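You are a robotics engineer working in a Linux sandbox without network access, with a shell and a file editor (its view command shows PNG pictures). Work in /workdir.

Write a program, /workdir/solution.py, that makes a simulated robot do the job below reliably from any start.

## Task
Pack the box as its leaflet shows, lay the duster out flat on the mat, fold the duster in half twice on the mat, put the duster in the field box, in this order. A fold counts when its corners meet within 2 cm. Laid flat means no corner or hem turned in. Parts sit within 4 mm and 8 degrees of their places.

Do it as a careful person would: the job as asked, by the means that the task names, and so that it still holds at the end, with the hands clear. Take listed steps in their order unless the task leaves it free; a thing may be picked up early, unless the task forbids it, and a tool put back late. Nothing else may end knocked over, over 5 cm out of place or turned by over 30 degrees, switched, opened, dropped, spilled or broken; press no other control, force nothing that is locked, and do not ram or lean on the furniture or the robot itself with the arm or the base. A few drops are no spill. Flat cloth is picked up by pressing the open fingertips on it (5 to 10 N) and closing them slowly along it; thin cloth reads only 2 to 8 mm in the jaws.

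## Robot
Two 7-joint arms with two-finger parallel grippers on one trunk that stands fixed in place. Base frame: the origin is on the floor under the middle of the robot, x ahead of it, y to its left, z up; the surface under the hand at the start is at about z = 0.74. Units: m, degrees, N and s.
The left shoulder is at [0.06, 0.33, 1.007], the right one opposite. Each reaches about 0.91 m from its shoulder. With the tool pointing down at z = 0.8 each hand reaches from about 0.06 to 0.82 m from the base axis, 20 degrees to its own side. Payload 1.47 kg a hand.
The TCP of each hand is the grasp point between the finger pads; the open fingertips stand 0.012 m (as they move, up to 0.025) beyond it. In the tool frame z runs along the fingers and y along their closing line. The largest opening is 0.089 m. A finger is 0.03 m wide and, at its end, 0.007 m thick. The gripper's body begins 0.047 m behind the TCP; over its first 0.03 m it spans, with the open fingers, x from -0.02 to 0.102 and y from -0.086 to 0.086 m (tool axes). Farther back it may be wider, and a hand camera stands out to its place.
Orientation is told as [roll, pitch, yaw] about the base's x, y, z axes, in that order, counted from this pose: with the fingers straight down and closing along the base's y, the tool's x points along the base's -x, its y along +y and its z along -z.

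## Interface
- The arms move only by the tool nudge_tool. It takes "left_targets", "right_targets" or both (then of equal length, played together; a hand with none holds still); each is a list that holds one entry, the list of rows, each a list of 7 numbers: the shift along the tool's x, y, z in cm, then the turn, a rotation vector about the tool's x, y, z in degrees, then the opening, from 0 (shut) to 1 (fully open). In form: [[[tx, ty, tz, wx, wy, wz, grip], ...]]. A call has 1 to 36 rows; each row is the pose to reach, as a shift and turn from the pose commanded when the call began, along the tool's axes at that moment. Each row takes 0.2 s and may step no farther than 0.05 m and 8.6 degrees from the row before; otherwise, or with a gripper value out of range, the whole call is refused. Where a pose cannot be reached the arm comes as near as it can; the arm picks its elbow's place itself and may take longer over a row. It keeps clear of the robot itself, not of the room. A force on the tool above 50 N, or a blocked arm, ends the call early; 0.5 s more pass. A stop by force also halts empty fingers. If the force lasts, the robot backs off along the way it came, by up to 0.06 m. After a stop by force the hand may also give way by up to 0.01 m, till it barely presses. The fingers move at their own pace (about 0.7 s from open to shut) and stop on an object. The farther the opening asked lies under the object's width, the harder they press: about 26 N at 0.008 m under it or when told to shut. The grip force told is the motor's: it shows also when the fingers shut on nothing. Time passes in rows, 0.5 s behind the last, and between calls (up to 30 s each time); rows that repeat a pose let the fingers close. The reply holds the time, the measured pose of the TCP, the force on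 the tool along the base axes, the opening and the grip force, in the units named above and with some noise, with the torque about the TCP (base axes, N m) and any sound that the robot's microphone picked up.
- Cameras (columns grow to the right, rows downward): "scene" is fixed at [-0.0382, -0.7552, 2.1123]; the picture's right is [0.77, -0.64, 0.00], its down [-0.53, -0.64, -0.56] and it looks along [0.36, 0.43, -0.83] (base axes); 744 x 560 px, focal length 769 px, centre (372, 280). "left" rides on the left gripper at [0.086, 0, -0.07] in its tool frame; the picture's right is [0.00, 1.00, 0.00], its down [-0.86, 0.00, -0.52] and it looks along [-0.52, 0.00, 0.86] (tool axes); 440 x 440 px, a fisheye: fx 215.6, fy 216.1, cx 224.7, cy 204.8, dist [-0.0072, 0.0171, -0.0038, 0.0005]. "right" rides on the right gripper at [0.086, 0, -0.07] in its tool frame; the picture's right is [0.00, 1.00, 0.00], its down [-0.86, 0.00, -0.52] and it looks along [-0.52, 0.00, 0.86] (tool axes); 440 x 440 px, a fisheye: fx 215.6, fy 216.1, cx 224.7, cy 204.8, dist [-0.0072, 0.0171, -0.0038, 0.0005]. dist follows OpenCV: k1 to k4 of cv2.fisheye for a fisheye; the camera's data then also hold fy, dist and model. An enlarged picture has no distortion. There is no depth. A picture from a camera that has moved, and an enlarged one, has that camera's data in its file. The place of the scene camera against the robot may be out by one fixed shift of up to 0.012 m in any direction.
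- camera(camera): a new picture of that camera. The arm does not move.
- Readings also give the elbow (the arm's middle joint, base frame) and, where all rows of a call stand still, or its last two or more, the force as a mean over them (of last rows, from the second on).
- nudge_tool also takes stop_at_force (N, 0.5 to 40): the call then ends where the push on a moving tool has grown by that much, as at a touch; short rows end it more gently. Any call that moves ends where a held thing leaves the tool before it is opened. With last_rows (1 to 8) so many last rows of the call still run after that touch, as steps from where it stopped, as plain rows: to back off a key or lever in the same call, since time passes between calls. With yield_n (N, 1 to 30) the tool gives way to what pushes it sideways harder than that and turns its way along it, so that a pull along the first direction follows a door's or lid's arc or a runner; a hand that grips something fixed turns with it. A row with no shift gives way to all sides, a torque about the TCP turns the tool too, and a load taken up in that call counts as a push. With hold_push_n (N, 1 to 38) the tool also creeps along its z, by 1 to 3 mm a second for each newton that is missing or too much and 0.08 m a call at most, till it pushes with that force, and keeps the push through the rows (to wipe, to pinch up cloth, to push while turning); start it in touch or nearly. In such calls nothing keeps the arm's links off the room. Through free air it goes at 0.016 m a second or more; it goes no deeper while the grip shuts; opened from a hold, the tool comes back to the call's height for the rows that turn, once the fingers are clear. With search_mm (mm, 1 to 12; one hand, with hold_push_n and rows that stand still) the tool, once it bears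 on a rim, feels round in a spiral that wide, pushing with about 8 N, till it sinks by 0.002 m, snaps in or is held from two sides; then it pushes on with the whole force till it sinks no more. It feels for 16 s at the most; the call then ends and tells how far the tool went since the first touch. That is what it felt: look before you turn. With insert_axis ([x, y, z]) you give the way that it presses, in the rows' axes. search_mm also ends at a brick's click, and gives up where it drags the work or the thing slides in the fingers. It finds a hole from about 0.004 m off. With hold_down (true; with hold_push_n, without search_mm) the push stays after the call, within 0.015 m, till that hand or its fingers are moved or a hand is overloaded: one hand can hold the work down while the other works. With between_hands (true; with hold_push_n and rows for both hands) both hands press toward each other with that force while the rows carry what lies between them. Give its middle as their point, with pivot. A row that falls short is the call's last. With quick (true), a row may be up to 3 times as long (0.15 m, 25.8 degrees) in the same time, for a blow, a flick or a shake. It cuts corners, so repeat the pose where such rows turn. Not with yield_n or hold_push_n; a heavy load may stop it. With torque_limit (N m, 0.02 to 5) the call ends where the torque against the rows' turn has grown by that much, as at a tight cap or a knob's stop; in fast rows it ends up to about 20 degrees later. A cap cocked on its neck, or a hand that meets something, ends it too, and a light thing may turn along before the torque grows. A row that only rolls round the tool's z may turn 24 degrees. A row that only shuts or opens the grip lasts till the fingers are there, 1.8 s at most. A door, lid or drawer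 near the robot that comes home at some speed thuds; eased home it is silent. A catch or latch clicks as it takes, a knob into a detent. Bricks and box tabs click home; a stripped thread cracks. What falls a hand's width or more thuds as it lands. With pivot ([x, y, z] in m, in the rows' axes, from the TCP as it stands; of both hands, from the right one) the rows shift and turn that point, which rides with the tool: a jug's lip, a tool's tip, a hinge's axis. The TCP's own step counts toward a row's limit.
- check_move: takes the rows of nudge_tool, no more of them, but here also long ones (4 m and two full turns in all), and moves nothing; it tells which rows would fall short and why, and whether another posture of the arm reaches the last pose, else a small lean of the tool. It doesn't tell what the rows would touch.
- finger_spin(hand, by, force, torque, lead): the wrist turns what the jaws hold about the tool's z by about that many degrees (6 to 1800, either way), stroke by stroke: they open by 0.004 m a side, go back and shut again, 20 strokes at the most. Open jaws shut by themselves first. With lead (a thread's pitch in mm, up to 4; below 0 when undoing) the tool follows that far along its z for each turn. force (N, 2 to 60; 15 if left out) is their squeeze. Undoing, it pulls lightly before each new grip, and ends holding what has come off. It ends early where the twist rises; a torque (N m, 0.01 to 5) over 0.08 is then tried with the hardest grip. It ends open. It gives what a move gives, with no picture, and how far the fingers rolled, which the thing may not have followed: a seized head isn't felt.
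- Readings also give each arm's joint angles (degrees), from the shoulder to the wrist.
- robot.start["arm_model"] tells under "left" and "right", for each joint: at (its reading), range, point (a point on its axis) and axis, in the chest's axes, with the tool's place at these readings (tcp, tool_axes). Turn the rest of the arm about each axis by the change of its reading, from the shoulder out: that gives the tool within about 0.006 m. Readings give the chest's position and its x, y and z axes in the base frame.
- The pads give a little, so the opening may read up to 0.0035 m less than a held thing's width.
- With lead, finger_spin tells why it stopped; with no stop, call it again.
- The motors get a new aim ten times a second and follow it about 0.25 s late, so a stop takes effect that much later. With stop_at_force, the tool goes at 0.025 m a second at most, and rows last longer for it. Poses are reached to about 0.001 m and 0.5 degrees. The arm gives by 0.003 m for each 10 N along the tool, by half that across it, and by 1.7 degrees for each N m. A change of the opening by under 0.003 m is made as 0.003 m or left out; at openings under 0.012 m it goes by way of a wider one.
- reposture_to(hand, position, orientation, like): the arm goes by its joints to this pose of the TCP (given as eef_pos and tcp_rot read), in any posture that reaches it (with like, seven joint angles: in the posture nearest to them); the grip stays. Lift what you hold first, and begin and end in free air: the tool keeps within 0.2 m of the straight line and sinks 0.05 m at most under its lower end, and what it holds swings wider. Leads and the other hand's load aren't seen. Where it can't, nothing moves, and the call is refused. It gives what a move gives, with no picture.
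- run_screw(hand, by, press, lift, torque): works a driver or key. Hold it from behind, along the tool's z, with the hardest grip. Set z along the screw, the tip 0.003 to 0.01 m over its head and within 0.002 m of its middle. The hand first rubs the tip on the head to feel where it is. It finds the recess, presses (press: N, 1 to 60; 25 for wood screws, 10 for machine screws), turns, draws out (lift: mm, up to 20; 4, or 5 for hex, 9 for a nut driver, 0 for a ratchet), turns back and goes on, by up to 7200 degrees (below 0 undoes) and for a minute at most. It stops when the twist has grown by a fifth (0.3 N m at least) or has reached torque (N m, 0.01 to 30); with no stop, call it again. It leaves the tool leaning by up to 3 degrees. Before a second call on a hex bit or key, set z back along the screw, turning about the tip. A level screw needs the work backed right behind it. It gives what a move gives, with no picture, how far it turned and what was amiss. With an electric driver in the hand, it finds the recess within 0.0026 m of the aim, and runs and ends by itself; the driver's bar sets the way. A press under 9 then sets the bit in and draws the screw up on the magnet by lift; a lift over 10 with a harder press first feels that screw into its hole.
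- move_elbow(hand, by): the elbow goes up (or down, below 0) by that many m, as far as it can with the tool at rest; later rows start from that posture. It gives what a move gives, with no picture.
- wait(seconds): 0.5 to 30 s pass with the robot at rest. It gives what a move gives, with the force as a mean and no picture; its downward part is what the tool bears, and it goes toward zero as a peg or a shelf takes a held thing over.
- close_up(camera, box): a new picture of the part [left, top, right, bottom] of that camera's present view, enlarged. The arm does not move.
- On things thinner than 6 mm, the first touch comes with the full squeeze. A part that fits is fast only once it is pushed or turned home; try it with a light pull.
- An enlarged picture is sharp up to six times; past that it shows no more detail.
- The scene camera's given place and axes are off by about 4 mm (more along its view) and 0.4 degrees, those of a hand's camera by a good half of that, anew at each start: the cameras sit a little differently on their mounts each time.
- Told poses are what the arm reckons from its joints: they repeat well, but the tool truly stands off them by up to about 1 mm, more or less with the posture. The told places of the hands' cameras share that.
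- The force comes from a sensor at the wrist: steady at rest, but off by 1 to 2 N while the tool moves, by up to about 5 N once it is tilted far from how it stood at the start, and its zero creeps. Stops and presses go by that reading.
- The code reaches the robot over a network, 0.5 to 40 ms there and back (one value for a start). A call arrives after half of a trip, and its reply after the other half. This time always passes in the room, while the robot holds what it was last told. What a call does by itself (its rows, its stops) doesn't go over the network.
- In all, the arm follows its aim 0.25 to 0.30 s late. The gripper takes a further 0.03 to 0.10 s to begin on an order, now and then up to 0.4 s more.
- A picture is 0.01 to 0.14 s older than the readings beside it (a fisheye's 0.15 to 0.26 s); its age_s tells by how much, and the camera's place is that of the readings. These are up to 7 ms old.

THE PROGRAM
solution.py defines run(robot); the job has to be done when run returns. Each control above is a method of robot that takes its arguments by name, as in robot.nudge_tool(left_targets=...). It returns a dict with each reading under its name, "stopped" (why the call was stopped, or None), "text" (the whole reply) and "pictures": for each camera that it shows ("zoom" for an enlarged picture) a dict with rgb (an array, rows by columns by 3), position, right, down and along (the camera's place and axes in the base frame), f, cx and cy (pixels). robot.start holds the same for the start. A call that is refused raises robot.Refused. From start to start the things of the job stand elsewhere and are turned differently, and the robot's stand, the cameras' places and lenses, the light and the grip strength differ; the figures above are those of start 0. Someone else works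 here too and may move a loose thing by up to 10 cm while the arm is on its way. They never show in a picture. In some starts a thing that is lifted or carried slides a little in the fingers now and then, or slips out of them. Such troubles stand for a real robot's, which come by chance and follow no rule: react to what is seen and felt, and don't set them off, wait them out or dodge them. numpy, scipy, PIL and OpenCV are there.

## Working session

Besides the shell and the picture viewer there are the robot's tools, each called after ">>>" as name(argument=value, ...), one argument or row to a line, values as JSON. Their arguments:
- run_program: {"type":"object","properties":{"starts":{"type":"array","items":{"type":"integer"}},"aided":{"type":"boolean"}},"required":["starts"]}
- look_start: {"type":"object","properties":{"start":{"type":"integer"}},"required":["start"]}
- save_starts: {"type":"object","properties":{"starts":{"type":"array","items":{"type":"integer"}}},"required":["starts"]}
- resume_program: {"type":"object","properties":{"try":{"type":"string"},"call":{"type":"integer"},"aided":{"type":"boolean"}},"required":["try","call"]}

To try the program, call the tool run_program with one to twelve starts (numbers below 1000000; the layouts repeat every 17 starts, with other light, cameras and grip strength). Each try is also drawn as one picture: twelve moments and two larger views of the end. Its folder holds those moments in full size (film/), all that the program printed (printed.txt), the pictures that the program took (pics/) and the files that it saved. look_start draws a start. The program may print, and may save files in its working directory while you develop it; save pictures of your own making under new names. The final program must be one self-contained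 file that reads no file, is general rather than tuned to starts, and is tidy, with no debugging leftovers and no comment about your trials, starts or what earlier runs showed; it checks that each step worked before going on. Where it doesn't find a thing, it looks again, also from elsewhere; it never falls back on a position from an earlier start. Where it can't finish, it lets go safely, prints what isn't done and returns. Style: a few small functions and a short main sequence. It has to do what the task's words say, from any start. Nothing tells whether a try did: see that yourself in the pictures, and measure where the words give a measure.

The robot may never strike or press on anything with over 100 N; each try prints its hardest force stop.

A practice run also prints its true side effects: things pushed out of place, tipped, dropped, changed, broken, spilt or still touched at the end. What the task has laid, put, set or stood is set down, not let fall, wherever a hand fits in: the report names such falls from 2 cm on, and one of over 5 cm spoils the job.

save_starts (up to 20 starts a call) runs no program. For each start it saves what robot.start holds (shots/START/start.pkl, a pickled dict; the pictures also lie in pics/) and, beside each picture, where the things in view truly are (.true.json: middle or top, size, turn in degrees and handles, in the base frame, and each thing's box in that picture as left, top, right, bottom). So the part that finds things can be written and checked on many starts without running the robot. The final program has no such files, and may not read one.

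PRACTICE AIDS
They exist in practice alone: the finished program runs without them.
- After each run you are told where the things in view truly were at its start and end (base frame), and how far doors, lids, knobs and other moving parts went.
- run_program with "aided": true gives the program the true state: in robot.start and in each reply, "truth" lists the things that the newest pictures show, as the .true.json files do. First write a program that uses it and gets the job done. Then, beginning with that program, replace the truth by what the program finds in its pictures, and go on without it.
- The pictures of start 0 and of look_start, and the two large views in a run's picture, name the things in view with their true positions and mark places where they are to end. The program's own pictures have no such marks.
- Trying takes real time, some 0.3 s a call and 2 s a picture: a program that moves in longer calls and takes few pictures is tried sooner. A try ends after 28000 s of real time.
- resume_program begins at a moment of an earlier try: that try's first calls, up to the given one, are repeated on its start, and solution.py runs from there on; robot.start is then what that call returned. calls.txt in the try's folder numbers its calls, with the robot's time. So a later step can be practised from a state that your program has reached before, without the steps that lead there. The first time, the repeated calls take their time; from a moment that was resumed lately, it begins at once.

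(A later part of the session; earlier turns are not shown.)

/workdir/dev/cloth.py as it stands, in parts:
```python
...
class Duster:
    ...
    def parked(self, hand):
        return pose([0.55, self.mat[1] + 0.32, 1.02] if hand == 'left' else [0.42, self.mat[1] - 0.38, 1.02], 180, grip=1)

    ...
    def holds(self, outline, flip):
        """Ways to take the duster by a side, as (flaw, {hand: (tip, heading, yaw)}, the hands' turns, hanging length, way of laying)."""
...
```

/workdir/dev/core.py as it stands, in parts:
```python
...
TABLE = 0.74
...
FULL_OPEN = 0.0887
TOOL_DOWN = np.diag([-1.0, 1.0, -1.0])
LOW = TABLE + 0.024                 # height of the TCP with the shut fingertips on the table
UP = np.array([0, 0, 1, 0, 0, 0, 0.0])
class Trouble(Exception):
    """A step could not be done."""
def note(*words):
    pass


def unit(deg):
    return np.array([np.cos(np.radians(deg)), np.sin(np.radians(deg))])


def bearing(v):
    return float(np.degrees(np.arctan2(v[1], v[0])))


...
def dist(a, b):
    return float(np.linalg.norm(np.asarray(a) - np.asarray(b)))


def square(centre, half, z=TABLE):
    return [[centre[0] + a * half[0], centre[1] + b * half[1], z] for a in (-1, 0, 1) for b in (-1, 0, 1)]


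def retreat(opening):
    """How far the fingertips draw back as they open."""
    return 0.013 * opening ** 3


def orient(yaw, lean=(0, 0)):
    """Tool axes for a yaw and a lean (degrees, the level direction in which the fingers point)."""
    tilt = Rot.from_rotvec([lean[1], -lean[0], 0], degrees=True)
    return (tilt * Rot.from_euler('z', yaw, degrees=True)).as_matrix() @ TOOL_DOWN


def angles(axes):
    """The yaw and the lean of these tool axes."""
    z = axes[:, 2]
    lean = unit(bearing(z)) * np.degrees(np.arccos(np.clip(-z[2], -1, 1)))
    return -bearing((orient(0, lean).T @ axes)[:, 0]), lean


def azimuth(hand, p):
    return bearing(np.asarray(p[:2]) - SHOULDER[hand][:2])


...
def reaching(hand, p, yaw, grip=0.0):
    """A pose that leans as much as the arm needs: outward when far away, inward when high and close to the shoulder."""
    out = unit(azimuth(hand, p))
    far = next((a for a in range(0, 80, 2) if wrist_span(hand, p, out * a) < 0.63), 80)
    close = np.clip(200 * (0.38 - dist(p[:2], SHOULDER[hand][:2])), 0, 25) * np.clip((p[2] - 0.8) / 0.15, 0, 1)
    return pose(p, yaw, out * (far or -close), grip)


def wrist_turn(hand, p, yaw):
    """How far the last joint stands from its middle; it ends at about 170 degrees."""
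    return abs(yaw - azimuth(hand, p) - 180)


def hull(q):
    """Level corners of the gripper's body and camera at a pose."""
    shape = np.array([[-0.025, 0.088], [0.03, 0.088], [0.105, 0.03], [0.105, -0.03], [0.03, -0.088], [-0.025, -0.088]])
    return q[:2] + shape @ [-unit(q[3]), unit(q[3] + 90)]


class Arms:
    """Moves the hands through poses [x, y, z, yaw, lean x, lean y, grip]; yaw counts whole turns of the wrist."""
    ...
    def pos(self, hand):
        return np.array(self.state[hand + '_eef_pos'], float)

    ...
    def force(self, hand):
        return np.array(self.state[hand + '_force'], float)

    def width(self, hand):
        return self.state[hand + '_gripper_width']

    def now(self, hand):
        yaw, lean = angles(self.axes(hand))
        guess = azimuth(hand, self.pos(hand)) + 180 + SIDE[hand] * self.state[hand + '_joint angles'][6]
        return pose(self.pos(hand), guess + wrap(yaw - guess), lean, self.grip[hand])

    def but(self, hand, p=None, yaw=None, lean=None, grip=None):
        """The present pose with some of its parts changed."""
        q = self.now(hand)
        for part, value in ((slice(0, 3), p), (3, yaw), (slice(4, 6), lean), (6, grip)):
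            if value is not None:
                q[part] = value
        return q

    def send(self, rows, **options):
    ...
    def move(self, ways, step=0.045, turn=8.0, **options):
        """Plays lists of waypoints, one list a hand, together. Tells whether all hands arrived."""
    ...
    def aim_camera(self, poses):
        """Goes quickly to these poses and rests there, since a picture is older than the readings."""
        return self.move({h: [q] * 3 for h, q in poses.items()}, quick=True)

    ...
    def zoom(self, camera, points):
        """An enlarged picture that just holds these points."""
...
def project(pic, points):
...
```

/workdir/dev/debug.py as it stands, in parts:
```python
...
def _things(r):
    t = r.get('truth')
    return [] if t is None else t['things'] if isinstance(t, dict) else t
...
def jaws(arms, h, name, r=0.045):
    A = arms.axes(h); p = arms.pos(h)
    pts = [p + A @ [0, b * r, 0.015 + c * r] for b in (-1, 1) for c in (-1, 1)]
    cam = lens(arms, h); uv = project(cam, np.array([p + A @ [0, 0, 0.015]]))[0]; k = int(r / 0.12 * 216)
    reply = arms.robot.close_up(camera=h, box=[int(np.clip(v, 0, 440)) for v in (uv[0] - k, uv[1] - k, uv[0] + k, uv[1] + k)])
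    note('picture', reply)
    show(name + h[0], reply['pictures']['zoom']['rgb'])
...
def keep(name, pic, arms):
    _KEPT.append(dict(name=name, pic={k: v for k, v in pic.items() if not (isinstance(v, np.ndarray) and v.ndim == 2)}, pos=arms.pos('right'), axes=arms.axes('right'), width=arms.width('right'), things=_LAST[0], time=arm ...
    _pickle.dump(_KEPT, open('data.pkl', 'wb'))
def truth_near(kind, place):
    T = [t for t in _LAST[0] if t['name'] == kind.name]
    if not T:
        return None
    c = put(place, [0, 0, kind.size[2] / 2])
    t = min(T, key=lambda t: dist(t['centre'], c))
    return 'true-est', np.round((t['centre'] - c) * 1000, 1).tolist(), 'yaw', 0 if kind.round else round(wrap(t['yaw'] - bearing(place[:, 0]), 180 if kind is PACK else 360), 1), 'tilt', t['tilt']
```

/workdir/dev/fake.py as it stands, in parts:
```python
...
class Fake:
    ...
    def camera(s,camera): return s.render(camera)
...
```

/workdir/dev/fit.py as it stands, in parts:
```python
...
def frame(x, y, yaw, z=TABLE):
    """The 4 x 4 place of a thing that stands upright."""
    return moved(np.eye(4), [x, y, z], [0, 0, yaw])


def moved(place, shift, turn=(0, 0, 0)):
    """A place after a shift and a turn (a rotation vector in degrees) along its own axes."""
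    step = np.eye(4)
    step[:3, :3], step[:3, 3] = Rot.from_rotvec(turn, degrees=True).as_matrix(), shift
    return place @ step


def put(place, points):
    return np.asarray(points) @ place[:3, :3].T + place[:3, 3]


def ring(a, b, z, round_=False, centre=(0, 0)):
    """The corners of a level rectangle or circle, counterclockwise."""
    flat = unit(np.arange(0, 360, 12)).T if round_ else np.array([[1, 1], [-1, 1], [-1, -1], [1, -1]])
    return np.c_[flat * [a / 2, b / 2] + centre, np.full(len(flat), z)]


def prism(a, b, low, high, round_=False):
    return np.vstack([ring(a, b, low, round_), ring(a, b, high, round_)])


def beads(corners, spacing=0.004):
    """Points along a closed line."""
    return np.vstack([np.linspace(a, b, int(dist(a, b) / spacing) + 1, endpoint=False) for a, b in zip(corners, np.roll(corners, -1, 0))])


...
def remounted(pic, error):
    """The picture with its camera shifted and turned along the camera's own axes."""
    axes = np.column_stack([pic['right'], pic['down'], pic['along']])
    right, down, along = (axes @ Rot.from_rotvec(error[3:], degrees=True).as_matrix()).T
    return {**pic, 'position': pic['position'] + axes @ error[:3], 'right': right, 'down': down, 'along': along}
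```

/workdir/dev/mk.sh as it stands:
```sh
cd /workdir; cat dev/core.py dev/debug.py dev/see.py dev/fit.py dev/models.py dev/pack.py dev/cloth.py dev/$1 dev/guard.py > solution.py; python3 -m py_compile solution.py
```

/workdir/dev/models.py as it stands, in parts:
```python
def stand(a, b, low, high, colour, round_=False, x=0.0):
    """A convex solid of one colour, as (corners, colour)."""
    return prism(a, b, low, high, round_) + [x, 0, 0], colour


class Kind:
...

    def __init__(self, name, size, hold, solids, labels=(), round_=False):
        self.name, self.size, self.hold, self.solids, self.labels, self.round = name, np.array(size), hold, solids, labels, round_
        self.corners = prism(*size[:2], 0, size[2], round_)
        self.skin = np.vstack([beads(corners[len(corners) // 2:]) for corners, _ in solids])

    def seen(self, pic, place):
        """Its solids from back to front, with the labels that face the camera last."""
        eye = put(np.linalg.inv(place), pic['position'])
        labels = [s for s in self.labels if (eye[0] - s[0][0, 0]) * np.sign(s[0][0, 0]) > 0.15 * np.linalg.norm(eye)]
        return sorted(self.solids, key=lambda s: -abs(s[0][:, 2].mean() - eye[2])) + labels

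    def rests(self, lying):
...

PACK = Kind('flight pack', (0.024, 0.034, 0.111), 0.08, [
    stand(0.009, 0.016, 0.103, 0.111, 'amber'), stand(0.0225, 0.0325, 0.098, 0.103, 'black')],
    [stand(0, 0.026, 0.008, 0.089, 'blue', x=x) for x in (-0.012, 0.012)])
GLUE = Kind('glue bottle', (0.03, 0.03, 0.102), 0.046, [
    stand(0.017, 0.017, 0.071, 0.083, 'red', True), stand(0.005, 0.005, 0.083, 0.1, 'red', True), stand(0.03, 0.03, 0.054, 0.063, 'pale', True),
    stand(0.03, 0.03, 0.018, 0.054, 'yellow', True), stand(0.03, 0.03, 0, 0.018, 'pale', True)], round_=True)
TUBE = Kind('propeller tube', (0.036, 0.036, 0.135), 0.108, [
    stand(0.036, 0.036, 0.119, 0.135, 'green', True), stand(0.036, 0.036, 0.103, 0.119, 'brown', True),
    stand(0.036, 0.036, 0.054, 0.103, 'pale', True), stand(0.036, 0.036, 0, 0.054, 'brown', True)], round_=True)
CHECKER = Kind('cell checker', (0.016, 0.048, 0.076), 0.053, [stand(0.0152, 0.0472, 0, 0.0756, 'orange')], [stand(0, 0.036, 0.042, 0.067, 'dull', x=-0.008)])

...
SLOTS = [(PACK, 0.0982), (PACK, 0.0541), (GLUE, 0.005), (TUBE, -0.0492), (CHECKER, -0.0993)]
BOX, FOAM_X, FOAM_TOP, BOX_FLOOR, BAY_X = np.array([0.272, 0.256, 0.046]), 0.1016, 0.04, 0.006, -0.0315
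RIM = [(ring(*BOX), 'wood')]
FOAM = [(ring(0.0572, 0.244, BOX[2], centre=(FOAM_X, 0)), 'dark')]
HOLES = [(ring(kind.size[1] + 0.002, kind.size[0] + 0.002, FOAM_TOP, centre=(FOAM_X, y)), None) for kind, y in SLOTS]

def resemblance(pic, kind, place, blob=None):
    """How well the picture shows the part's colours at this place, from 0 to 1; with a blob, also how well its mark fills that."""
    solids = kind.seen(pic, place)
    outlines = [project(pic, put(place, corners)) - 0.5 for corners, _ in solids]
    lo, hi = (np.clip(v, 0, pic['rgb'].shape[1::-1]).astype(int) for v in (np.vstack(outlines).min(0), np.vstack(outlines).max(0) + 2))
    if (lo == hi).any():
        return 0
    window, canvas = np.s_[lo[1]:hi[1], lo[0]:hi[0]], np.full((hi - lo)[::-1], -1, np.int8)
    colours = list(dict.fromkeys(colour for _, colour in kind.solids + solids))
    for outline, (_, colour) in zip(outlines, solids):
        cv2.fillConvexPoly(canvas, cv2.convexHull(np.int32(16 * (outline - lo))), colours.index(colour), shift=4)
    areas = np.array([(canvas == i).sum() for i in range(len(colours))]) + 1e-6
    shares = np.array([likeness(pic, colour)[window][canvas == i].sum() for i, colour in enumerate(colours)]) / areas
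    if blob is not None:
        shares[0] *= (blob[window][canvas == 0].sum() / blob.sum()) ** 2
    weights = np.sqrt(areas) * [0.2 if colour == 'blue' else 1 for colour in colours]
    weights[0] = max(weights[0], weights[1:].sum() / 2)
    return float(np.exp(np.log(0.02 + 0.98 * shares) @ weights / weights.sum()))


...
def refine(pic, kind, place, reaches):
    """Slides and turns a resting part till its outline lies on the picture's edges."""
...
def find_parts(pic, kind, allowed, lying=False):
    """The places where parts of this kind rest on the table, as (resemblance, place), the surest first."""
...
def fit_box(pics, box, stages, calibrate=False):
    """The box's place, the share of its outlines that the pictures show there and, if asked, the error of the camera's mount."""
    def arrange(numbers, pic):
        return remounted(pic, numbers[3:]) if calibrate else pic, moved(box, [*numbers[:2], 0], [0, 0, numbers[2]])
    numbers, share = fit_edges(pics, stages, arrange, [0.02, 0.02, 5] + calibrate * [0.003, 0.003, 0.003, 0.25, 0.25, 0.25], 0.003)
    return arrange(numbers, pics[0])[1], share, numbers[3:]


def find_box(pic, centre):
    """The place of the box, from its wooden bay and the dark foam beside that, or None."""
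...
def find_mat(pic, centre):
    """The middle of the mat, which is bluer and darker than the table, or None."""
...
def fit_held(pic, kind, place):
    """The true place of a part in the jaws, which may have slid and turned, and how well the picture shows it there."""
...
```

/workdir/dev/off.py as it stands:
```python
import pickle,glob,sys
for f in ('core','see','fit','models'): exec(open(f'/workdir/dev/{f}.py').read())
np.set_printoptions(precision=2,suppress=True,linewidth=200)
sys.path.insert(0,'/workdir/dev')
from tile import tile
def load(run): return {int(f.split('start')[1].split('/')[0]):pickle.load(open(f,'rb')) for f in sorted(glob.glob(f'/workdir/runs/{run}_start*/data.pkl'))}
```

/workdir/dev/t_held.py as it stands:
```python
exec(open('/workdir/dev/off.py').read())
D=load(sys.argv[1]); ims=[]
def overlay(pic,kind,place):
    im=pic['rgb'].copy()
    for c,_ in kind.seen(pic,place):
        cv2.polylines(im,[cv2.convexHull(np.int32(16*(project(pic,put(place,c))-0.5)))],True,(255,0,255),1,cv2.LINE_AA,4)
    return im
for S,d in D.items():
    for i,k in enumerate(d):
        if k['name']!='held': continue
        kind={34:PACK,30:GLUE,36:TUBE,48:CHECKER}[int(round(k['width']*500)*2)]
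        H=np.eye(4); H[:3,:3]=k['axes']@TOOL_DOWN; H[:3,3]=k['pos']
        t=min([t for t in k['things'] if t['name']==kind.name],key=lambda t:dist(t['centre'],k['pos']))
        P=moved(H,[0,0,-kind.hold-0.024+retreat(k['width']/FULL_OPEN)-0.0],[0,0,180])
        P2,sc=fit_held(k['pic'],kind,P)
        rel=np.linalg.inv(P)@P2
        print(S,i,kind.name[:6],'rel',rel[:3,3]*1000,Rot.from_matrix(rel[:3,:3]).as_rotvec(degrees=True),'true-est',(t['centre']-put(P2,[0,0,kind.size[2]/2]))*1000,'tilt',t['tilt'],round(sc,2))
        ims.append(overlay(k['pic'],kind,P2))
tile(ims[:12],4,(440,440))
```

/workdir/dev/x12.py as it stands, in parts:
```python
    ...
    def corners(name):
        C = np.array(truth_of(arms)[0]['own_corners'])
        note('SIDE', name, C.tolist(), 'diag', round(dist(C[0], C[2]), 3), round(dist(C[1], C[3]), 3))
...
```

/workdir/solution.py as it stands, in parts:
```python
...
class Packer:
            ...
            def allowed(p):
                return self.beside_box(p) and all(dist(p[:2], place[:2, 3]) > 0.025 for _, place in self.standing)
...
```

View /workdir/tmp/m.png

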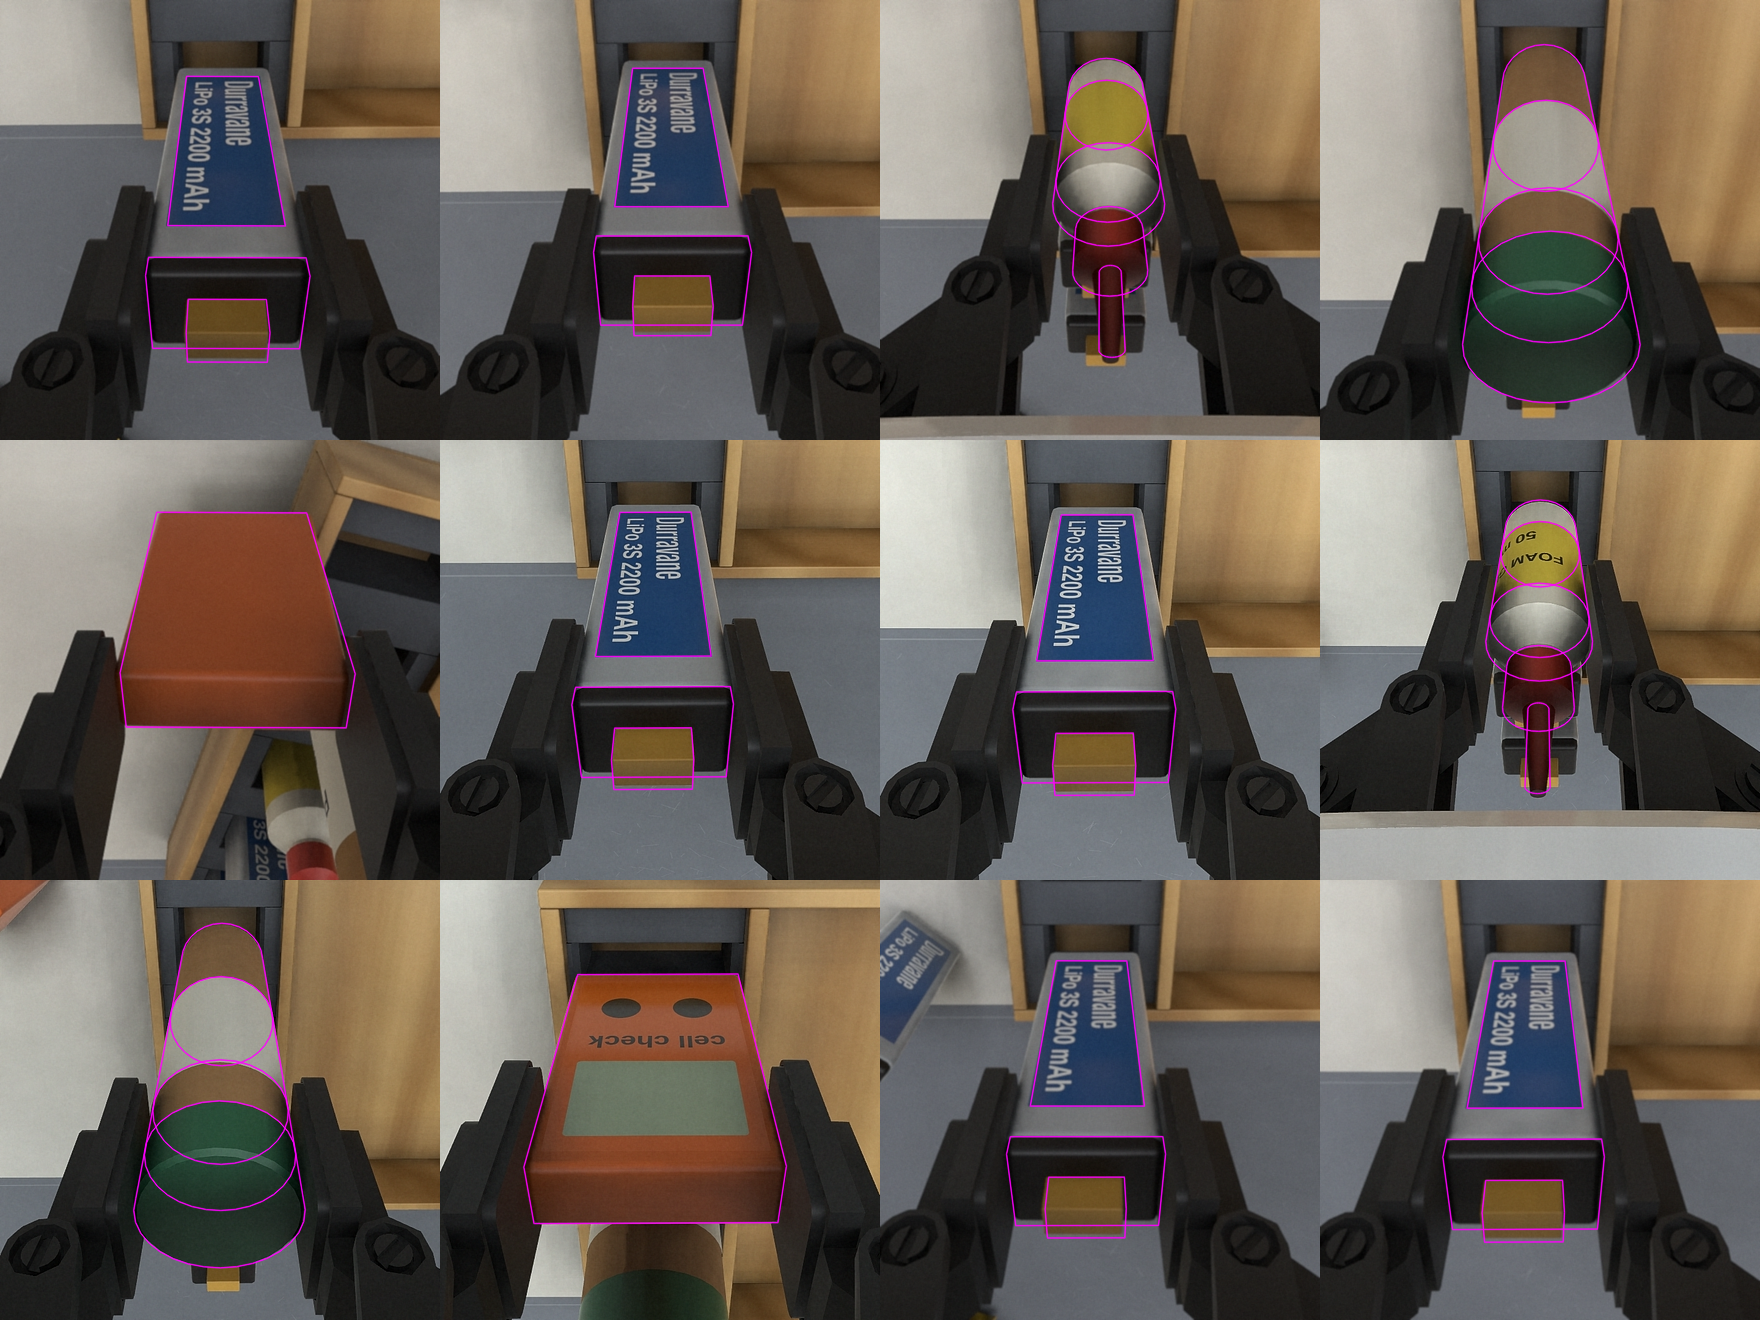

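```bash
cd /workdir; python3 - <<'E'
s=open('dev/models.py').read()
s=s.replace("stand(0.005, 0.005, 0.083, 0.1, 'red', True), stand(0.03, 0.03, 0.054, 0.063, 'pale', True)","stand(0.004, 0.004, 0.083, 0.102, 'red', True), stand(0.0296, 0.0296, 0.054, 0.061, 'pale', True)")
s=s.replace("stand(0.009, 0.016, 0.103, 0.111, 'amber'), stand(0.0225, 0.0325, 0.098, 0.103, 'black')","stand(0.0085, 0.016, 0.103, 0.1105, 'amber'), stand(0.0222, 0.0322, 0.098, 0.1025, 'black')")
s=s.replace("""        self.skin = np.vstack([beads(corners[len(corners) // 2:]) for corners, _ in solids])
""","""        top = 0.063 if round_ and size[2] < 0.12 else size[2]
        self.skin = np.vstack([beads(ring(*size[:2], z, round_)) for z in np.linspace(0, top, 12)] + [corners for corners, _ in solids])
""")
s=s.replace("def __init__(self, name, size, hold, solids, labels=(), round_=False):","def __init__(self, name, size, shoulder, hold, solids, labels=(), round_=False):")
s=s.replace("        top = 0.063 if round_ and size[2] < 0.12 else size[2]\n","").replace("np.linspace(0, top, 12)","np.linspace(0, shoulder, 12)")
s=s.replace("0.111), 0.08,","0.111), 0.104, 0.078,").replace("0.102), 0.046,","0.102), 0.065, 0.044,").replace("0.135), 0.108,","0.135), 0.135, 0.105,").replace("0.076), 0.053,","0.076), 0.076, 0.05,")
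s=s.replace('''    def seen(self, pic, place):
        """Its solids from back to front, with the labels that face the camera last."""''','''    def seen(self, pic, place, sunk=0.0):
        """Its solids from back to front, with the labels that face the camera last; without the foot, if that is sunk in foam."""''')
s=s.replace('''        return sorted(self.solids, key=lambda s: -abs(s[0][:, 2].mean() - eye[2])) + labels
''','''        solids = sorted(self.solids, key=lambda s: -abs(s[0][:, 2].mean() - eye[2])) + labels
        return [(np.maximum(corners, [-1, -1, sunk]), colour) for corners, colour in solids if corners[:, 2].max() > sunk]
''')
s=s.replace("def resemblance(pic, kind, place, blob=None):","def resemblance(pic, kind, place, blob=None, sunk=0.0):").replace("    solids = kind.seen(pic, place)\n    outlines","    solids = kind.seen(pic, place, sunk)\n    outlines")
open('dev/models.py','w').write(s)
E
cat > dev/pack.py <<'E'


# ---------------------------------------------------------------- packing the box

HOVER = 0.93                        # height of the TCP with the fingertips over the tallest part
SLIDE = 0.02                        # how far a part may slide down in the jaws
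SUNK = FOAM_TOP - BOX_FLOOR


def hand_place(q):
    """The hand at a pose, as a place whose z runs from the fingertips to the wrist and whose x points away from the camera."""
    return np.r_[np.c_[orient(q[3], q[4:6]) @ TOOL_DOWN, q[:3]], [[0, 0, 0, 1]]]


def tips(width):
    """How far the fingertips stand beyond the TCP."""
    return LOW - TABLE - retreat(width / FULL_OPEN)


def upright(place):
    return place[2, 2] > 0.7


def clearance(q, points):
    """The least gap between the hand at a pose and these points."""
    u, v, rise = put(np.linalg.inv(hand_place(q)), points).T
    rise, half = rise + tips(q[6] * FULL_OPEN), q[6] * FULL_OPEN / 2
    fingers = [abs(u) - 0.0175, 0.9 * (abs(v) - half - 0.007 - 0.47 * rise), -rise]
    body = [u - 0.025, -u - 0.105, abs(v) - 0.088, 0.79 * abs(v) - 0.61 * u - 0.088, 0.07 - rise]
    return min(np.max(fingers, 0).min(), np.max(body, 0).min())


class Grip:
    """A hold on a part: the place of the hand in the part's axes, and the width between the jaws."""

    def __init__(self, kind, hand):
        self.kind, self.hand = kind, hand
        self.width = kind.size[int(abs(hand[1, 1]) > 0.7)]
        self.fits = upright(hand) and (kind.round or abs(hand[1, 1]) > 0.7 and (kind is PACK or hand[0, 0] < 0))
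        self.squeeze = 0.005 if kind.round else 0.008

    def pose(self, place, gap=None):
        """The hand's pose with the part at this place, and the jaws shut on it or this much wider."""
        hand = place @ self.hand
        yaw, lean = angles(hand[:3, :3] @ TOOL_DOWN)
        ahead = azimuth('right', hand[:3, 3])
        return pose(hand[:3, 3], ahead + (yaw - ahead) % 360, lean, (self.width + (gap or -self.squeeze)) / FULL_OPEN)

    def place(self, q):
        """Where the part is with the hand at this pose."""
        return hand_place(q) @ np.linalg.inv(self.hand)

    def clearance(self, q, points):
        """The least gap between these points and the hand with its part."""
        local = put(np.linalg.inv(self.place(q)), points) - [0, 0, self.kind.size[2] / 2]
        return min(clearance(q, points), (abs(local) - self.kind.size / 2).max(1).min())


def grips_from_above(kind, place):
    """The grips with the fingers straight down on a standing or a lying part, as (flaw, grip)."""
    if upright(place):
        for turn, rise in itertools.product(range(0, 360, 10 if kind.round else 90), (0, 0.005, 0.01, 0.015)):
            grip = Grip(kind, frame(0, 0, turn, kind.hold + rise))
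            yield 0.3 * rise + 0.01 * (not grip.fits), Grip(kind, moved(grip.hand, [0, 0, tips(grip.width)]))
    else:
        for turn, along, sink in itertools.product((0, 180), (0, -0.012, 0.012, -0.024), (0.012, 0.004)):
            middle = put(place, [0, 0, 0.45 * kind.size[2] + along])
            tip = frame(*middle[:2], bearing(place[:, 2]) + turn, max(middle[2] - sink, TABLE + 0.003))
            grip = Grip(kind, np.linalg.inv(place) @ tip)
            yield 0.1 * abs(along) - 0.3 * sink, Grip(kind, moved(grip.hand, [0, 0, tips(grip.width)]))


class Packer:
    def __init__(self, arms, mat):
        self.arms, self.mat, self.error = arms, mat, np.zeros(6)
        self.box, self.loose, self.packed, self.grip = None, [], 0, None
        self.bench = mat + [-0.12, -0.14]

    def slot(self, index):
        return moved(self.box, [FOAM_X, SLOTS[index][1], BOX_FLOOR], [0, 0, -90])

    def obstacles(self, but=None):
        parts = [(kind, place) for kind, place in self.loose if place is not but] + [(SLOTS[i][0], self.slot(i)) for i in range(self.packed)]
        walls = [put(self.box, beads(corners)) for corners, _ in RIM + FOAM]
        return np.vstack([put(place, kind.skin) for kind, place in parts] + walls)

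    def go(self, poses, **options):
        if not self.arms.move({'right': poses}, **options):
            raise Trouble('the hand was stopped on its way')

    # ---- looking

    def view(self, centre, height, yaw=90):
        self.arms.aim_camera({'right': reaching('right', [*(np.asarray(centre[:2]) - 0.05 * unit(yaw)), height], yaw, 1)})

    def look(self, points):
        return remounted(self.arms.zoom('right', points), self.error)

    def locate_box(self):
        """Finds the box, and from two opposite views its exact place and the error of the camera's mount."""
        stages = [(0.006, RIM + FOAM), (0.003, FOAM + HOLES), (0.0015, RIM + FOAM + HOLES), (0.0008, RIM + FOAM + HOLES)]
        for centre in self.mat + [[0, -0.44], [-0.08, -0.55], [-0.08, -0.3]]:
            self.view(centre, 1.14)
            box = find_box(self.look(square(centre, (0.3, 0.24))), centre)
            if box is not None:
                pics = []
                for yaw in (270, 90):
                    self.view(put(box, [FOAM_X, 0, 0]), 0.99, yaw)
                    pics.append(self.arms.zoom('right', square(box[:2, 3], (0.15, 0.14), TABLE + BOX[2])))
                box, share, error = fit_box(pics, box, stages, calibrate=True)
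                note('BOX', box[:2, 3] * 1000, round(bearing(box[:, 0]), 2), round(share, 2), error * [1e3, 1e3, 1e3, 1, 1, 1])  # debug
                if share > 0.3:
                    self.box, self.error = box, self.error if self.packed else error
                    return
        raise Trouble('the field box is not in sight')

    def recognise(self, pic, kind, allowed):
        """Parts of this kind in a picture, standing or lying, as (resemblance, place), the surest first."""
        found = find_parts(pic, kind, allowed)
        sure = [put(place, kind.solids[0][0].mean(0)) for score, place in found if score > 0.8]
        lying = find_parts(pic, kind, lambda p: allowed(p) and all(dist(p[:2], s[:2]) > 0.06 for s in sure), lying=True)
        return sorted(found + [(0.9 * score, place) for score, place in lying], key=lambda f: -f[0])

    def survey(self):
        """Lists the parts that are not packed yet, looking farther round while some are missing."""
        self.loose = []
        missing = [kind for kind, _ in SLOTS[self.packed:]]
        regions = [(put(self.box, [0.225, -0.01, 0])[:2], 90), (self.bench + [0.05, 0.05], 90), (self.box[:2, 3], 90),
                   (put(self.box, [0.225, -0.15, 0])[:2], 270), (self.mat + [0.15, -0.2], 270)]
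        for centre, yaw in regions:
            self.view(centre - [0.06, 0], 1.14, yaw)
            pic = self.look(square(centre, (0.15, 0.21), 0.82))
            keep('survey', pic, self.arms)  # debug
            for kind in [k for k in (TUBE, GLUE, CHECKER, PACK) if k in missing]:
                found = self.recognise(pic, kind, lambda p: dist(p[:2], centre) < 0.27)
                note('SURVEY', kind.name, [(round(s, 2), np.round(p[:2, 3] * 1000).tolist(), round(bearing(p[:, 0])), 'up' if upright(p) else 'lying') for s, p in found if s > 0.25])  # debug
                for score, place in found:
                    if score > 0.42 and kind in missing and self.vacant(pic, kind, place):
                        self.loose.append((kind, place))
                        missing.remove(kind)
            if not missing:
                return

    def vacant(self, pic, kind, place):
        """Whether the mark of a part at this place shows where no known part does."""
        pixel = project(pic, put(place, kind.solids[0][0].mean(0)))
        known = self.loose + [(SLOTS[i][0], self.slot(i)) for i in range(self.packed)]
        outlines = [cv2.convexHull(np.float32(project(pic, put(p, k.solids[0][0] if k is kind else k.corners)))) for k, p in known if k is kind or kind is PACK]
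        return all(cv2.pointPolygonTest(outline, tuple(pixel), True) < -2 for outline in outlines)

    def seated(self):
        """Whether the next slot holds its part."""
        kind, place = SLOTS[self.packed][0], self.slot(self.packed)
        q = pose([*place[:2, 3], HOVER + 0.01], bearing(self.box[:, 0]) + 90, grip=0.6)
        if dist(q[:3], self.arms.pos('right')) > 0.02:
            self.arms.aim_camera({'right': q})
        pic = self.look(put(place, prism(0.07, 0.07, SUNK, kind.size[2])))
        keep('placed', pic, self.arms)  # debug
        score = max(resemblance(pic, kind, moved(place, [x, y, 0]), sunk=SUNK) for x in (-0.002, 0, 0.002) for y in (-0.002, 0, 0.002))
        note('SEATED', kind.name, round(score, 2), truth_near(kind, place))  # debug
        return score > 0.6

    # ---- taking

    def grips(self, kind, place):
        """The ways to take a part, as (merit, grip)."""
        others = self.obstacles(but=place)
        others = others[np.linalg.norm(others[:, :2] - place[:2, 3], axis=1) < 0.22]
        for flaw, grip in grips_from_above(kind, place):
            q = grip.pose(place, 0.012)
            gap, strain = clearance(q, np.vstack([others, [0, 0, 0]])), wrist_turn('right', q, q[3])
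            if gap > 0.002 and strain < 166:
                yield (min(gap, 0.012) - flaw - 0.00001 * abs(q[3] - 90) - 0.1 * max(0, hull(q)[:, 0].max() - 0.75)
                       - 0.0003 * max(0, strain - 150)), grip

    def choose(self):
        """The part for the next slot or, if the fingers have no room there, the nearest other part."""
        wanted = [place for kind, place in self.loose if kind is SLOTS[self.packed][0]]
        options = [(merit - 0.02 * (not upright(place)) - 10 * min(dist(place[:2, 3], w[:2, 3]) for w in wanted), kind, place)
                   for kind, place in self.loose if wanted for merit, _ in self.grips(kind, place)]
        if not options:
            raise Trouble('the next part is not in sight or not in reach')
        return max(options, key=lambda option: option[0])[1:]

    def inspect(self, kind, place, q):
        """Corrects a part's place by a close look from above this pose."""
        self.arms.aim_camera({'right': pose([*q[:2], HOVER], q[3], grip=q[6])})
        middle = put(place, kind.corners.mean(0))
        pic = self.look(put(place, prism(0.07, 0.07, -0.02 * (not upright(place)), kind.size[2] + 0.02 * (not upright(place)))))
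        keep('hover', pic, self.arms)  # debug
        found = [f for f in self.recognise(pic, kind, lambda p: True) if dist(put(f[1], kind.corners.mean(0))[:2], middle[:2]) < 0.03]
        if not found or found[0][0] < 0.5:
            raise Trouble('the part is not where it was')
        place[:] = refine(pic, kind, found[0][1], (0.002, 0.001))
        note('HOVER', round(found[0][0], 2), np.round(place[:2, 3] * 1000, 1), round(bearing(place[:, 0]), 1), upright(place), truth_near(kind, place))  # debug

    def approach(self, kind, place):
        """Hovers over a part till a close look confirms its place; returns the grip for it."""
        arms = self.arms
        for looks in range(5):
            def here(q):
                return looks > 0 and dist(q[:2], arms.pos('right')[:2]) < 0.015 and abs(q[3] - arms.now('right')[3]) < 25
            _, grip = max(self.grips(kind, place), key=lambda g: g[0] + 0.003 * here(g[1].pose(place)), default=(0, None))
            if grip is None:
                break
            q = grip.pose(place, 0.012)
            note('GRIP', kind.name, grip.fits, q, 'gap', round(clearance(q, self.obstacles(but=place)), 4))  # debug
            if here(q):
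                return grip
            self.inspect(kind, place, q)
        raise Trouble('the fingers have no room')

    def take(self, grip, place):
        q, shut = grip.pose(place, 0.012), grip.pose(place)
        self.go([q + (HOVER - 0.01 - q[2]) * UP, q], step=0.03)
        self.arms.send({'right': [q, shut, shut]})
        self.grip, self.loose = grip, [(k, p) for k, p in self.loose if p is not place]
        self.check_hold()

    def holding(self):
        return self.grip is not None and abs(self.arms.width('right') - self.grip.width) < 0.003

    def check_hold(self):
        if not self.holding():
            raise Trouble('the part is not in the jaws')

    # ---- putting

    def carry(self, goal):
        """Carries the part to above this pose, just high enough to clear what stands on the way even if it slides."""
        start, things = self.arms.now('right'), self.obstacles()
        way = np.linspace(start, goal, 30)
        height = next((z for z in np.arange(max(start[2], goal[2]) + 0.012 + SLIDE, 1.04, 0.005)
                       if all(self.grip.clearance(q + (z - SLIDE - q[2]) * UP, things) > 0.008 for q in way)), 1.04)
        note('CARRY', round(height, 3))  # debug
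        self.go([np.r_[q[:2], height, q[3:6], goal[6]] for q in (start, start, goal, goal, goal)], step=0.04)
        self.check_hold()

    def regauge(self):
        """Sees how the upright part really sits in the jaws."""
        kind, q = self.grip.kind, self.arms.now('right')
        place = self.grip.place(q)
        pic = self.look(put(place, prism(0.06, 0.06, -0.03, kind.size[2])))
        keep('held', pic, self.arms)  # debug
        seen, score = fit_held(pic, kind, place)
        rel = np.linalg.inv(place) @ seen  # debug
        note('HELD', round(score, 2), rel[:3, 3] * 1000, Rot.from_matrix(rel[:3, :3]).as_rotvec(degrees=True), truth_near(kind, seen))  # debug
        if score > 0.6:
            self.grip = Grip(kind, np.linalg.inv(seen) @ hand_place(q))

    def lower(self, q, force):
        """Goes down toward a pose till the part bears on something; returns the way that is left."""
        self.arms.move({'right': [q - 0.004 * UP]}, step=0.005, stop_at_force=force)
        note('DOWN', round(1000 * (self.arms.pos('right')[2] - q[2]), 1), self.arms.force('right'), self.arms.state['right_torque'])  # debug
        return self.arms.pos('right')[2] - q[2]

    def let_go(self):
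        """Opens the jaws a little and draws the fingers out along their length."""
        arms = self.arms
        q, self.grip = arms.but('right', grip=min(1, (arms.width('right') + 0.012) / FULL_OPEN)), None
        back = np.r_[put(hand_place(q), [0, 0, 0.045]), q[3:]]
        arms.send({'right': [q]})
        arms.move({'right': [back] + [pose([*back[:2], max(back[2], HOVER + 0.01)], q[3], grip=q[6])] * 3})

    def insert(self):
        arms, kind = self.arms, self.grip.kind
        self.grip = Grip(kind, frame(0, 0, 180, self.grip.hand[2, 3]))
        self.carry(self.grip.pose(self.slot(self.packed)) + (BOX[2] - BOX_FLOOR) * UP)
        pic = self.look(put(self.slot(self.packed), prism(0.16, 0.12, 0.03, 0.04)))
        keep('slot', pic, arms)  # debug
        box, share, _ = fit_box([pic], self.box, [(reach, RIM + FOAM + HOLES) for reach in (0.003, 0.0015, 0.001)])
        note('SLOT', (put(box, [FOAM_X, SLOTS[self.packed][1], 0]) - self.slot(self.packed)[:3, 3])[:2] * 1000, round(bearing(box[:, 0]), 2), round(share, 2))  # debug
        if share < 0.25:
            raise Trouble('the box is not where it was')
        self.box = box
        self.regauge()
        q = self.grip.pose(self.slot(self.packed))
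        self.go([q + (SUNK + 0.012) * UP, q + (SUNK + 0.006) * UP])
        if self.lower(q, 5) > SUNK - 0.008 and self.holding():
            arms.send({'right': [arms.now('right')] * 3}, hold_push_n=10, search_mm=4)
            note('SEARCH', 1000 * (arms.pos('right') - q[:3]), arms.force('right'), arms.state['right_torque'])  # debug
        if arms.pos('right')[2] - q[2] > SUNK - 0.008:
            raise Trouble('the part does not find its slot')
        self.let_go()

    def set_down(self, places):
        """Puts the part down at the place that leaves the most room and spares the wrist; returns that place."""
        grip, things = self.grip, self.obstacles()

        def merit(place):
            q = grip.pose(place, 0.03)
            return min(0.02, grip.clearance(q, things)) - 0.001 * max(0, wrist_turn('right', q, q[3]) - 130)
        place = max(places, key=merit)
        q = grip.pose(place)
        self.carry(q)
        self.go([q + (SLIDE + 0.008) * UP])
        self.lower(q, 2.5)
        self.let_go()
        return place

    def set_aside(self, spots):
        """Stands the part on the mat, turned so that it can be taken as its slot needs it."""
        self.set_down([frame(*(self.bench + spot), yaw) for spot in spots for yaw in (-90, -60, -30, 0, 30, 60)])

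    def stand_up(self):
        """Lays the lying part on the mat, takes it aslant there and tips it upright."""
        kind, was = self.grip.kind, self.grip.place(self.arms.now('right'))
        heading = azimuth('right', self.bench) + 90
        turn = frame(0, 0, heading - bearing(was[:, 2]), 0)
        place = turn @ was
        place[:3, 3] = [*(self.bench - kind.size[2] / 2 * unit(heading)), TABLE + kind.size[int(abs(was[2, 1]) > 0.7)] / 2]
        self.set_down([place])
        self.inspect(kind, place, pose([*self.bench, HOVER], heading, grip=(kind.size[1] + 0.016) / FULL_OPEN))
        tip = put(place, [0, 0, kind.hold - 0.012])
        hand = moved(frame(*tip[:2], bearing(place[:, 2]), max(tip[2] - 0.003, TABLE + 0.014)), [0, 0, 0], [0, 50, 0])
        grip = Grip(kind, np.linalg.inv(place) @ hand)
        grip = Grip(kind, moved(grip.hand, [0, 0, tips(grip.width)]))
        self.take(grip, place)
        self.go([grip.pose(place) + 0.1 * UP])
        standing = frame(*self.bench, heading + 180 - bearing(grip.hand[:, 1]) - 90)
        self.set_down([standing])

    def recover(self):
        """After trouble, frees the hand and sees anew where the box is and what it holds."""
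        if self.holding():
            self.set_aside([(0, 0), (-0.06, 0.15)])
        else:
            self.let_go()
        self.locate_box()

    def pack(self):
        self.locate_box()
        for attempt in range(24):
            try:
                self.survey()
                kind, place = self.choose()
                self.take(self.approach(kind, place), place)
                if not upright(place):
                    self.stand_up()
                elif kind is not SLOTS[self.packed][0]:
                    self.set_aside([(-0.06, 0.15), (-0.06, 0.25)])
                elif not self.grip.fits:
                    self.set_aside([(0, 0), (-0.06, 0.15)])
                else:
                    self.insert()
                    self.packed += self.seated()
            except Trouble as trouble:
                note('TROUBLE', trouble, [(t['name'], t['centre'], t['tilt']) for t in _things(self.arms.robot.camera(camera='right')) if t['name'] in [k.name for k, _ in SLOTS]])  # debug
                if self.arms.state['time_s'] > CAP: return  # debug
                self.recover()
                self.packed += self.seated()
            if self.packed == len(SLOTS):
                return
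        raise Trouble('the box is not packed')


def locate_mat(arms):
    """The middle of the mat, as the left hand's camera sees it."""
    for centre, yaw in (([0.48, 0.07], 270), ([0.48, 0.07], 90), ([0.44, 0.15], 250), ([0.5, 0], 270)):
        arms.aim_camera({'left': reaching('left', [*(centre - 0.05 * unit(yaw)), 1.2], yaw, 1)})
        mat = find_mat(arms.zoom('left', square(centre, (0.32, 0.4))), centre)
        if mat is not None:
            return mat
    raise Trouble('the mat is not in sight')
E
cat > dev/main_pack.py <<'E'


CAP = 190
def run(robot):
    arms = Arms(robot)
    mat = locate_mat(arms)
    note('MAT', mat)
    arms.move({'left': [Duster(arms, mat).parked('left')]}, quick=True)
    p = Packer(arms, mat)
    p.pack()
    print('packed', p.packed)
E
sh dev/mk.sh main_pack.py; python3 dev/t_held.py 057
cat > dev/t_plan.py <<'E'
exec(open('/workdir/dev/off.py').read()); exec(open('/workdir/dev/pack.py').read())
import json,time
K={k.name:k for k in (PACK,GLUE,TUBE,CHECKER)}
for S in [0,1,2,3,4,5,6,7,8,9,10,11,13,14,15,16]:
    T={}
    for f in glob.glob(f'/workdir/shots/{S}/pics/*.true.json'):
        for t in json.load(open(f))['things']:
            if 'centre' in t: T[(t['name'],tuple(np.round(t['centre'][:2],2)))]=t
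    p=Packer(None,np.zeros(2)); p.box=[frame(*t['centre'][:2],0) for t in T.values() if t['name']=='field box'][0]
    p.loose=[(K[t['name']],frame(*t['centre'][:2],t['yaw'])) for t in T.values() if t['name'] in K]
    out=[]; t0=time.time()
    for i,(kind,_) in enumerate(SLOTS):
        k,pl=p.choose()
        m,g=max(p.grips(k,pl),key=lambda o:o[0]); q=g.pose(pl,0.012)
        out.append(f"{'' if k is kind else 'BLOCK'}{'' if g.fits else 'XX'}yaw{q[3]:4.0f} z{q[2]:.3f} gap{1000*clearance(q,p.obstacles(but=pl)):3.0f} x{hull(q)[:,0].max():.2f}")
        p.loose=[(k,x) for k,x in p.loose if x is not pl]; p.packed+=1
    print(S,' | '.join(out),round(time.time()-t0,1))
E
python3 dev/t_plan.py
```

```text
1 3 flight rel [-0.79  0.08 -0.25] [-0.   -0.04 -0.22] true-est [ 0.15 -0.55 -0.88] tilt 1 0.95
1 8 flight rel [ 1.03  0.18 -6.36] [-0.   -0.12  0.04] true-est [-0.19  0.13 -0.47] tilt 0 0.95
1 14 glue b rel [-0.03  0.29 -3.64] [ 0.    1.3  -0.04] true-est [-0.62  1.13 -2.33] tilt 0 0.93
1 19 propel rel [ 0.46 -0.3  -2.97] [ 0.   -0.9  -0.15] true-est [ 0.26 -0.5   0.75] tilt 1 0.94
1 24 cell c rel [  0.33  -0.89 -19.82] [-0.   -0.02 -0.3 ] true-est [-0.13  0.45 -0.23] tilt 2 0.99
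4 6 flight rel [ 0.1  -0.42 -3.03] [-0.    0.48  0.2 ] true-est [0.6  0.31 1.1 ] tilt 0 0.97
4 11 flight rel [-0.22 -0.08 -2.16] [-0.    0.61  0.04] true-est [0.38 0.73 0.63] tilt 0 0.97
4 16 glue b rel [-0.77 -0.36 -0.95] [-0.    1.65 -0.01] true-est [-0.01  2.94 -1.33] tilt 0 0.93
4 21 propel rel [-0.32 -0.41 -6.13] [-0.   -0.23  0.16] true-est [ 0.11 -0.08  2.52] tilt 0 0.97
4 26 cell c rel [-0.15 -0.35 -6.21] [0.   0.59 0.08] true-est [-0.12  0.47  2.45] tilt 0 0.75
6 3 flight rel [-2.28  1.04 -3.  ] [-0.    0.37 -0.23] true-est [-0.9  -1.38  0.47] tilt 1 0.94
6 9 flight rel [-1.88  1.27 -2.18] [-0.    0.49 -0.24] true-est [-1.57 -1.42  0.66] tilt 0 0.96
6 15 glue b rel [-0.34  1.21 -0.59] [0.   1.49 0.05] true-est [-0.83  1.3  -0.99] tilt 0 0.93
0 yaw  65 z0.841 gap 13 x0.65 | XXyaw  84 z0.842 gap 22 x0.73 | yaw  34 z0.807 gap 12 x0.67 | yaw  91 z0.868 gap 61 x0.72 | yaw 183 z0.812 gap 11 x0.65 0.2
1 yaw  60 z0.841 gap 33 x0.66 | yaw  35 z0.841 gap 14 x0.75 | yaw  22 z0.812 gap  9 x0.62 | yaw  91 z0.868 gap 38 x0.73 | yaw 300 z0.812 gap 43 x0.71 0.2
2 yaw 111 z0.841 gap 22 x0.70 | yaw 149 z0.841 gap 14 x0.66 | yaw  96 z0.807 gap 20 x0.66 | yaw  52 z0.868 gap 83 x0.75 | XXyaw 124 z0.817 gap 11 x0.65 0.2
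3 yaw  61 z0.841 gap 33 x0.64 | yaw 155 z0.841 gap 11 x0.74 | yaw  91 z0.807 gap 69 x0.71 | yaw  86 z0.868 gap 44 x0.69 | yaw 108 z0.812 gap 41 x0.71 0.2
4 XXyaw 180 z0.842 gap 14 x0.73 | yaw 104 z0.841 gap 26 x0.67 | yaw 120 z0.807 gap 16 x0.74 | yaw  89 z0.868 gap 74 x0.75 | XXyaw 131 z0.812 gap 23 x0.67 0.2
5 yaw  93 z0.851 gap 12 x0.67 | yaw  47 z0.841 gap 14 x0.73 | yaw  66 z0.822 gap 13 x0.65 | yaw  93 z0.868 gap 67 x0.74 | XXyaw 133 z0.812 gap 28 x0.68 0.2
6 yaw  65 z0.841 gap 14 x0.65 | yaw  49 z0.841 gap 29 x0.65 | yaw  90 z0.807 gap 38 x0.77 | yaw  87 z0.868 gap 71 x0.74 | yaw  52 z0.812 gap 77 x0.76 0.2
7 yaw  90 z0.841 gap 33 x0.56 | yaw 163 z0.841 gap 41 x0.71 | yaw  54 z0.807 gap 16 x0.76 | yaw  87 z0.868 gap 41 x0.64 | yaw 261 z0.812 gap 69 x0.76 0.2
8 yaw  49 z0.841 gap 31 x0.77 | yaw 188 z0.851 gap 11 x0.66 | yaw  73 z0.822 gap 13 x0.66 | yaw  88 z0.868 gap 66 x0.73 | yaw 267 z0.812 gap 79 x0.77 0.2
9 yaw  59 z0.841 gap 37 x0.72 | yaw 174 z0.841 gap 33 x0.61 | yaw  85 z0.807 gap 20 x0.65 | yaw  88 z0.868 gap 25 x0.64 | yaw 270 z0.812 gap 19 x0.69 0.3
10 yaw  36 z0.841 gap 21 x0.63 | yaw 150 z0.841 gap 44 x0.76 | yaw 162 z0.807 gap 14 x0.66 | yaw  86 z0.868 gap 49 x0.67 | yaw 181 z0.812 gap139 x0.78 0.3
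11 yaw  65 z0.841 gap 14 x0.72 | yaw 140 z0.841 gap 14 x0.66 | yaw  87 z0.807 gap 15 x0.69 | yaw  92 z0.868 gap 66 x0.73 | XXyaw 138 z0.814 gap 11 x0.65 0.3
13 yaw  58 z0.841 gap 33 x0.64 | yaw 135 z0.841 gap 22 x0.73 | yaw  91 z0.807 gap 32 x0.66 | yaw  94 z0.868 gap 60 x0.72 | yaw 135 z0.812 gap 58 x0.73 0.3
14 yaw  98 z0.841 gap 18 x0.68 | yaw 189 z0.856 gap  8 x0.72 | yaw 263 z0.807 gap 14 x0.65 | yaw  86 z0.868 gap 68 x0.70 | yaw  82 z0.812 gap 30 x0.71 0.3
15 yaw 163 z0.841 gap 14 x0.67 | yaw 182 z0.841 gap 14 x0.78 | yaw 218 z0.807 gap 14 x0.80 | yaw  88 z0.868 gap 66 x0.73 | yaw 198 z0.812 gap 15 x0.65 0.2
16 yaw 103 z0.841 gap 22 x0.64 | yaw  43 z0.841 gap 10 x0.70 | yaw  87 z0.807 gap 69 x0.72 | yaw  94 z0.868 gap 48 x0.74 | XXyaw 186 z0.814 gap 24 x0.66 0.3
```

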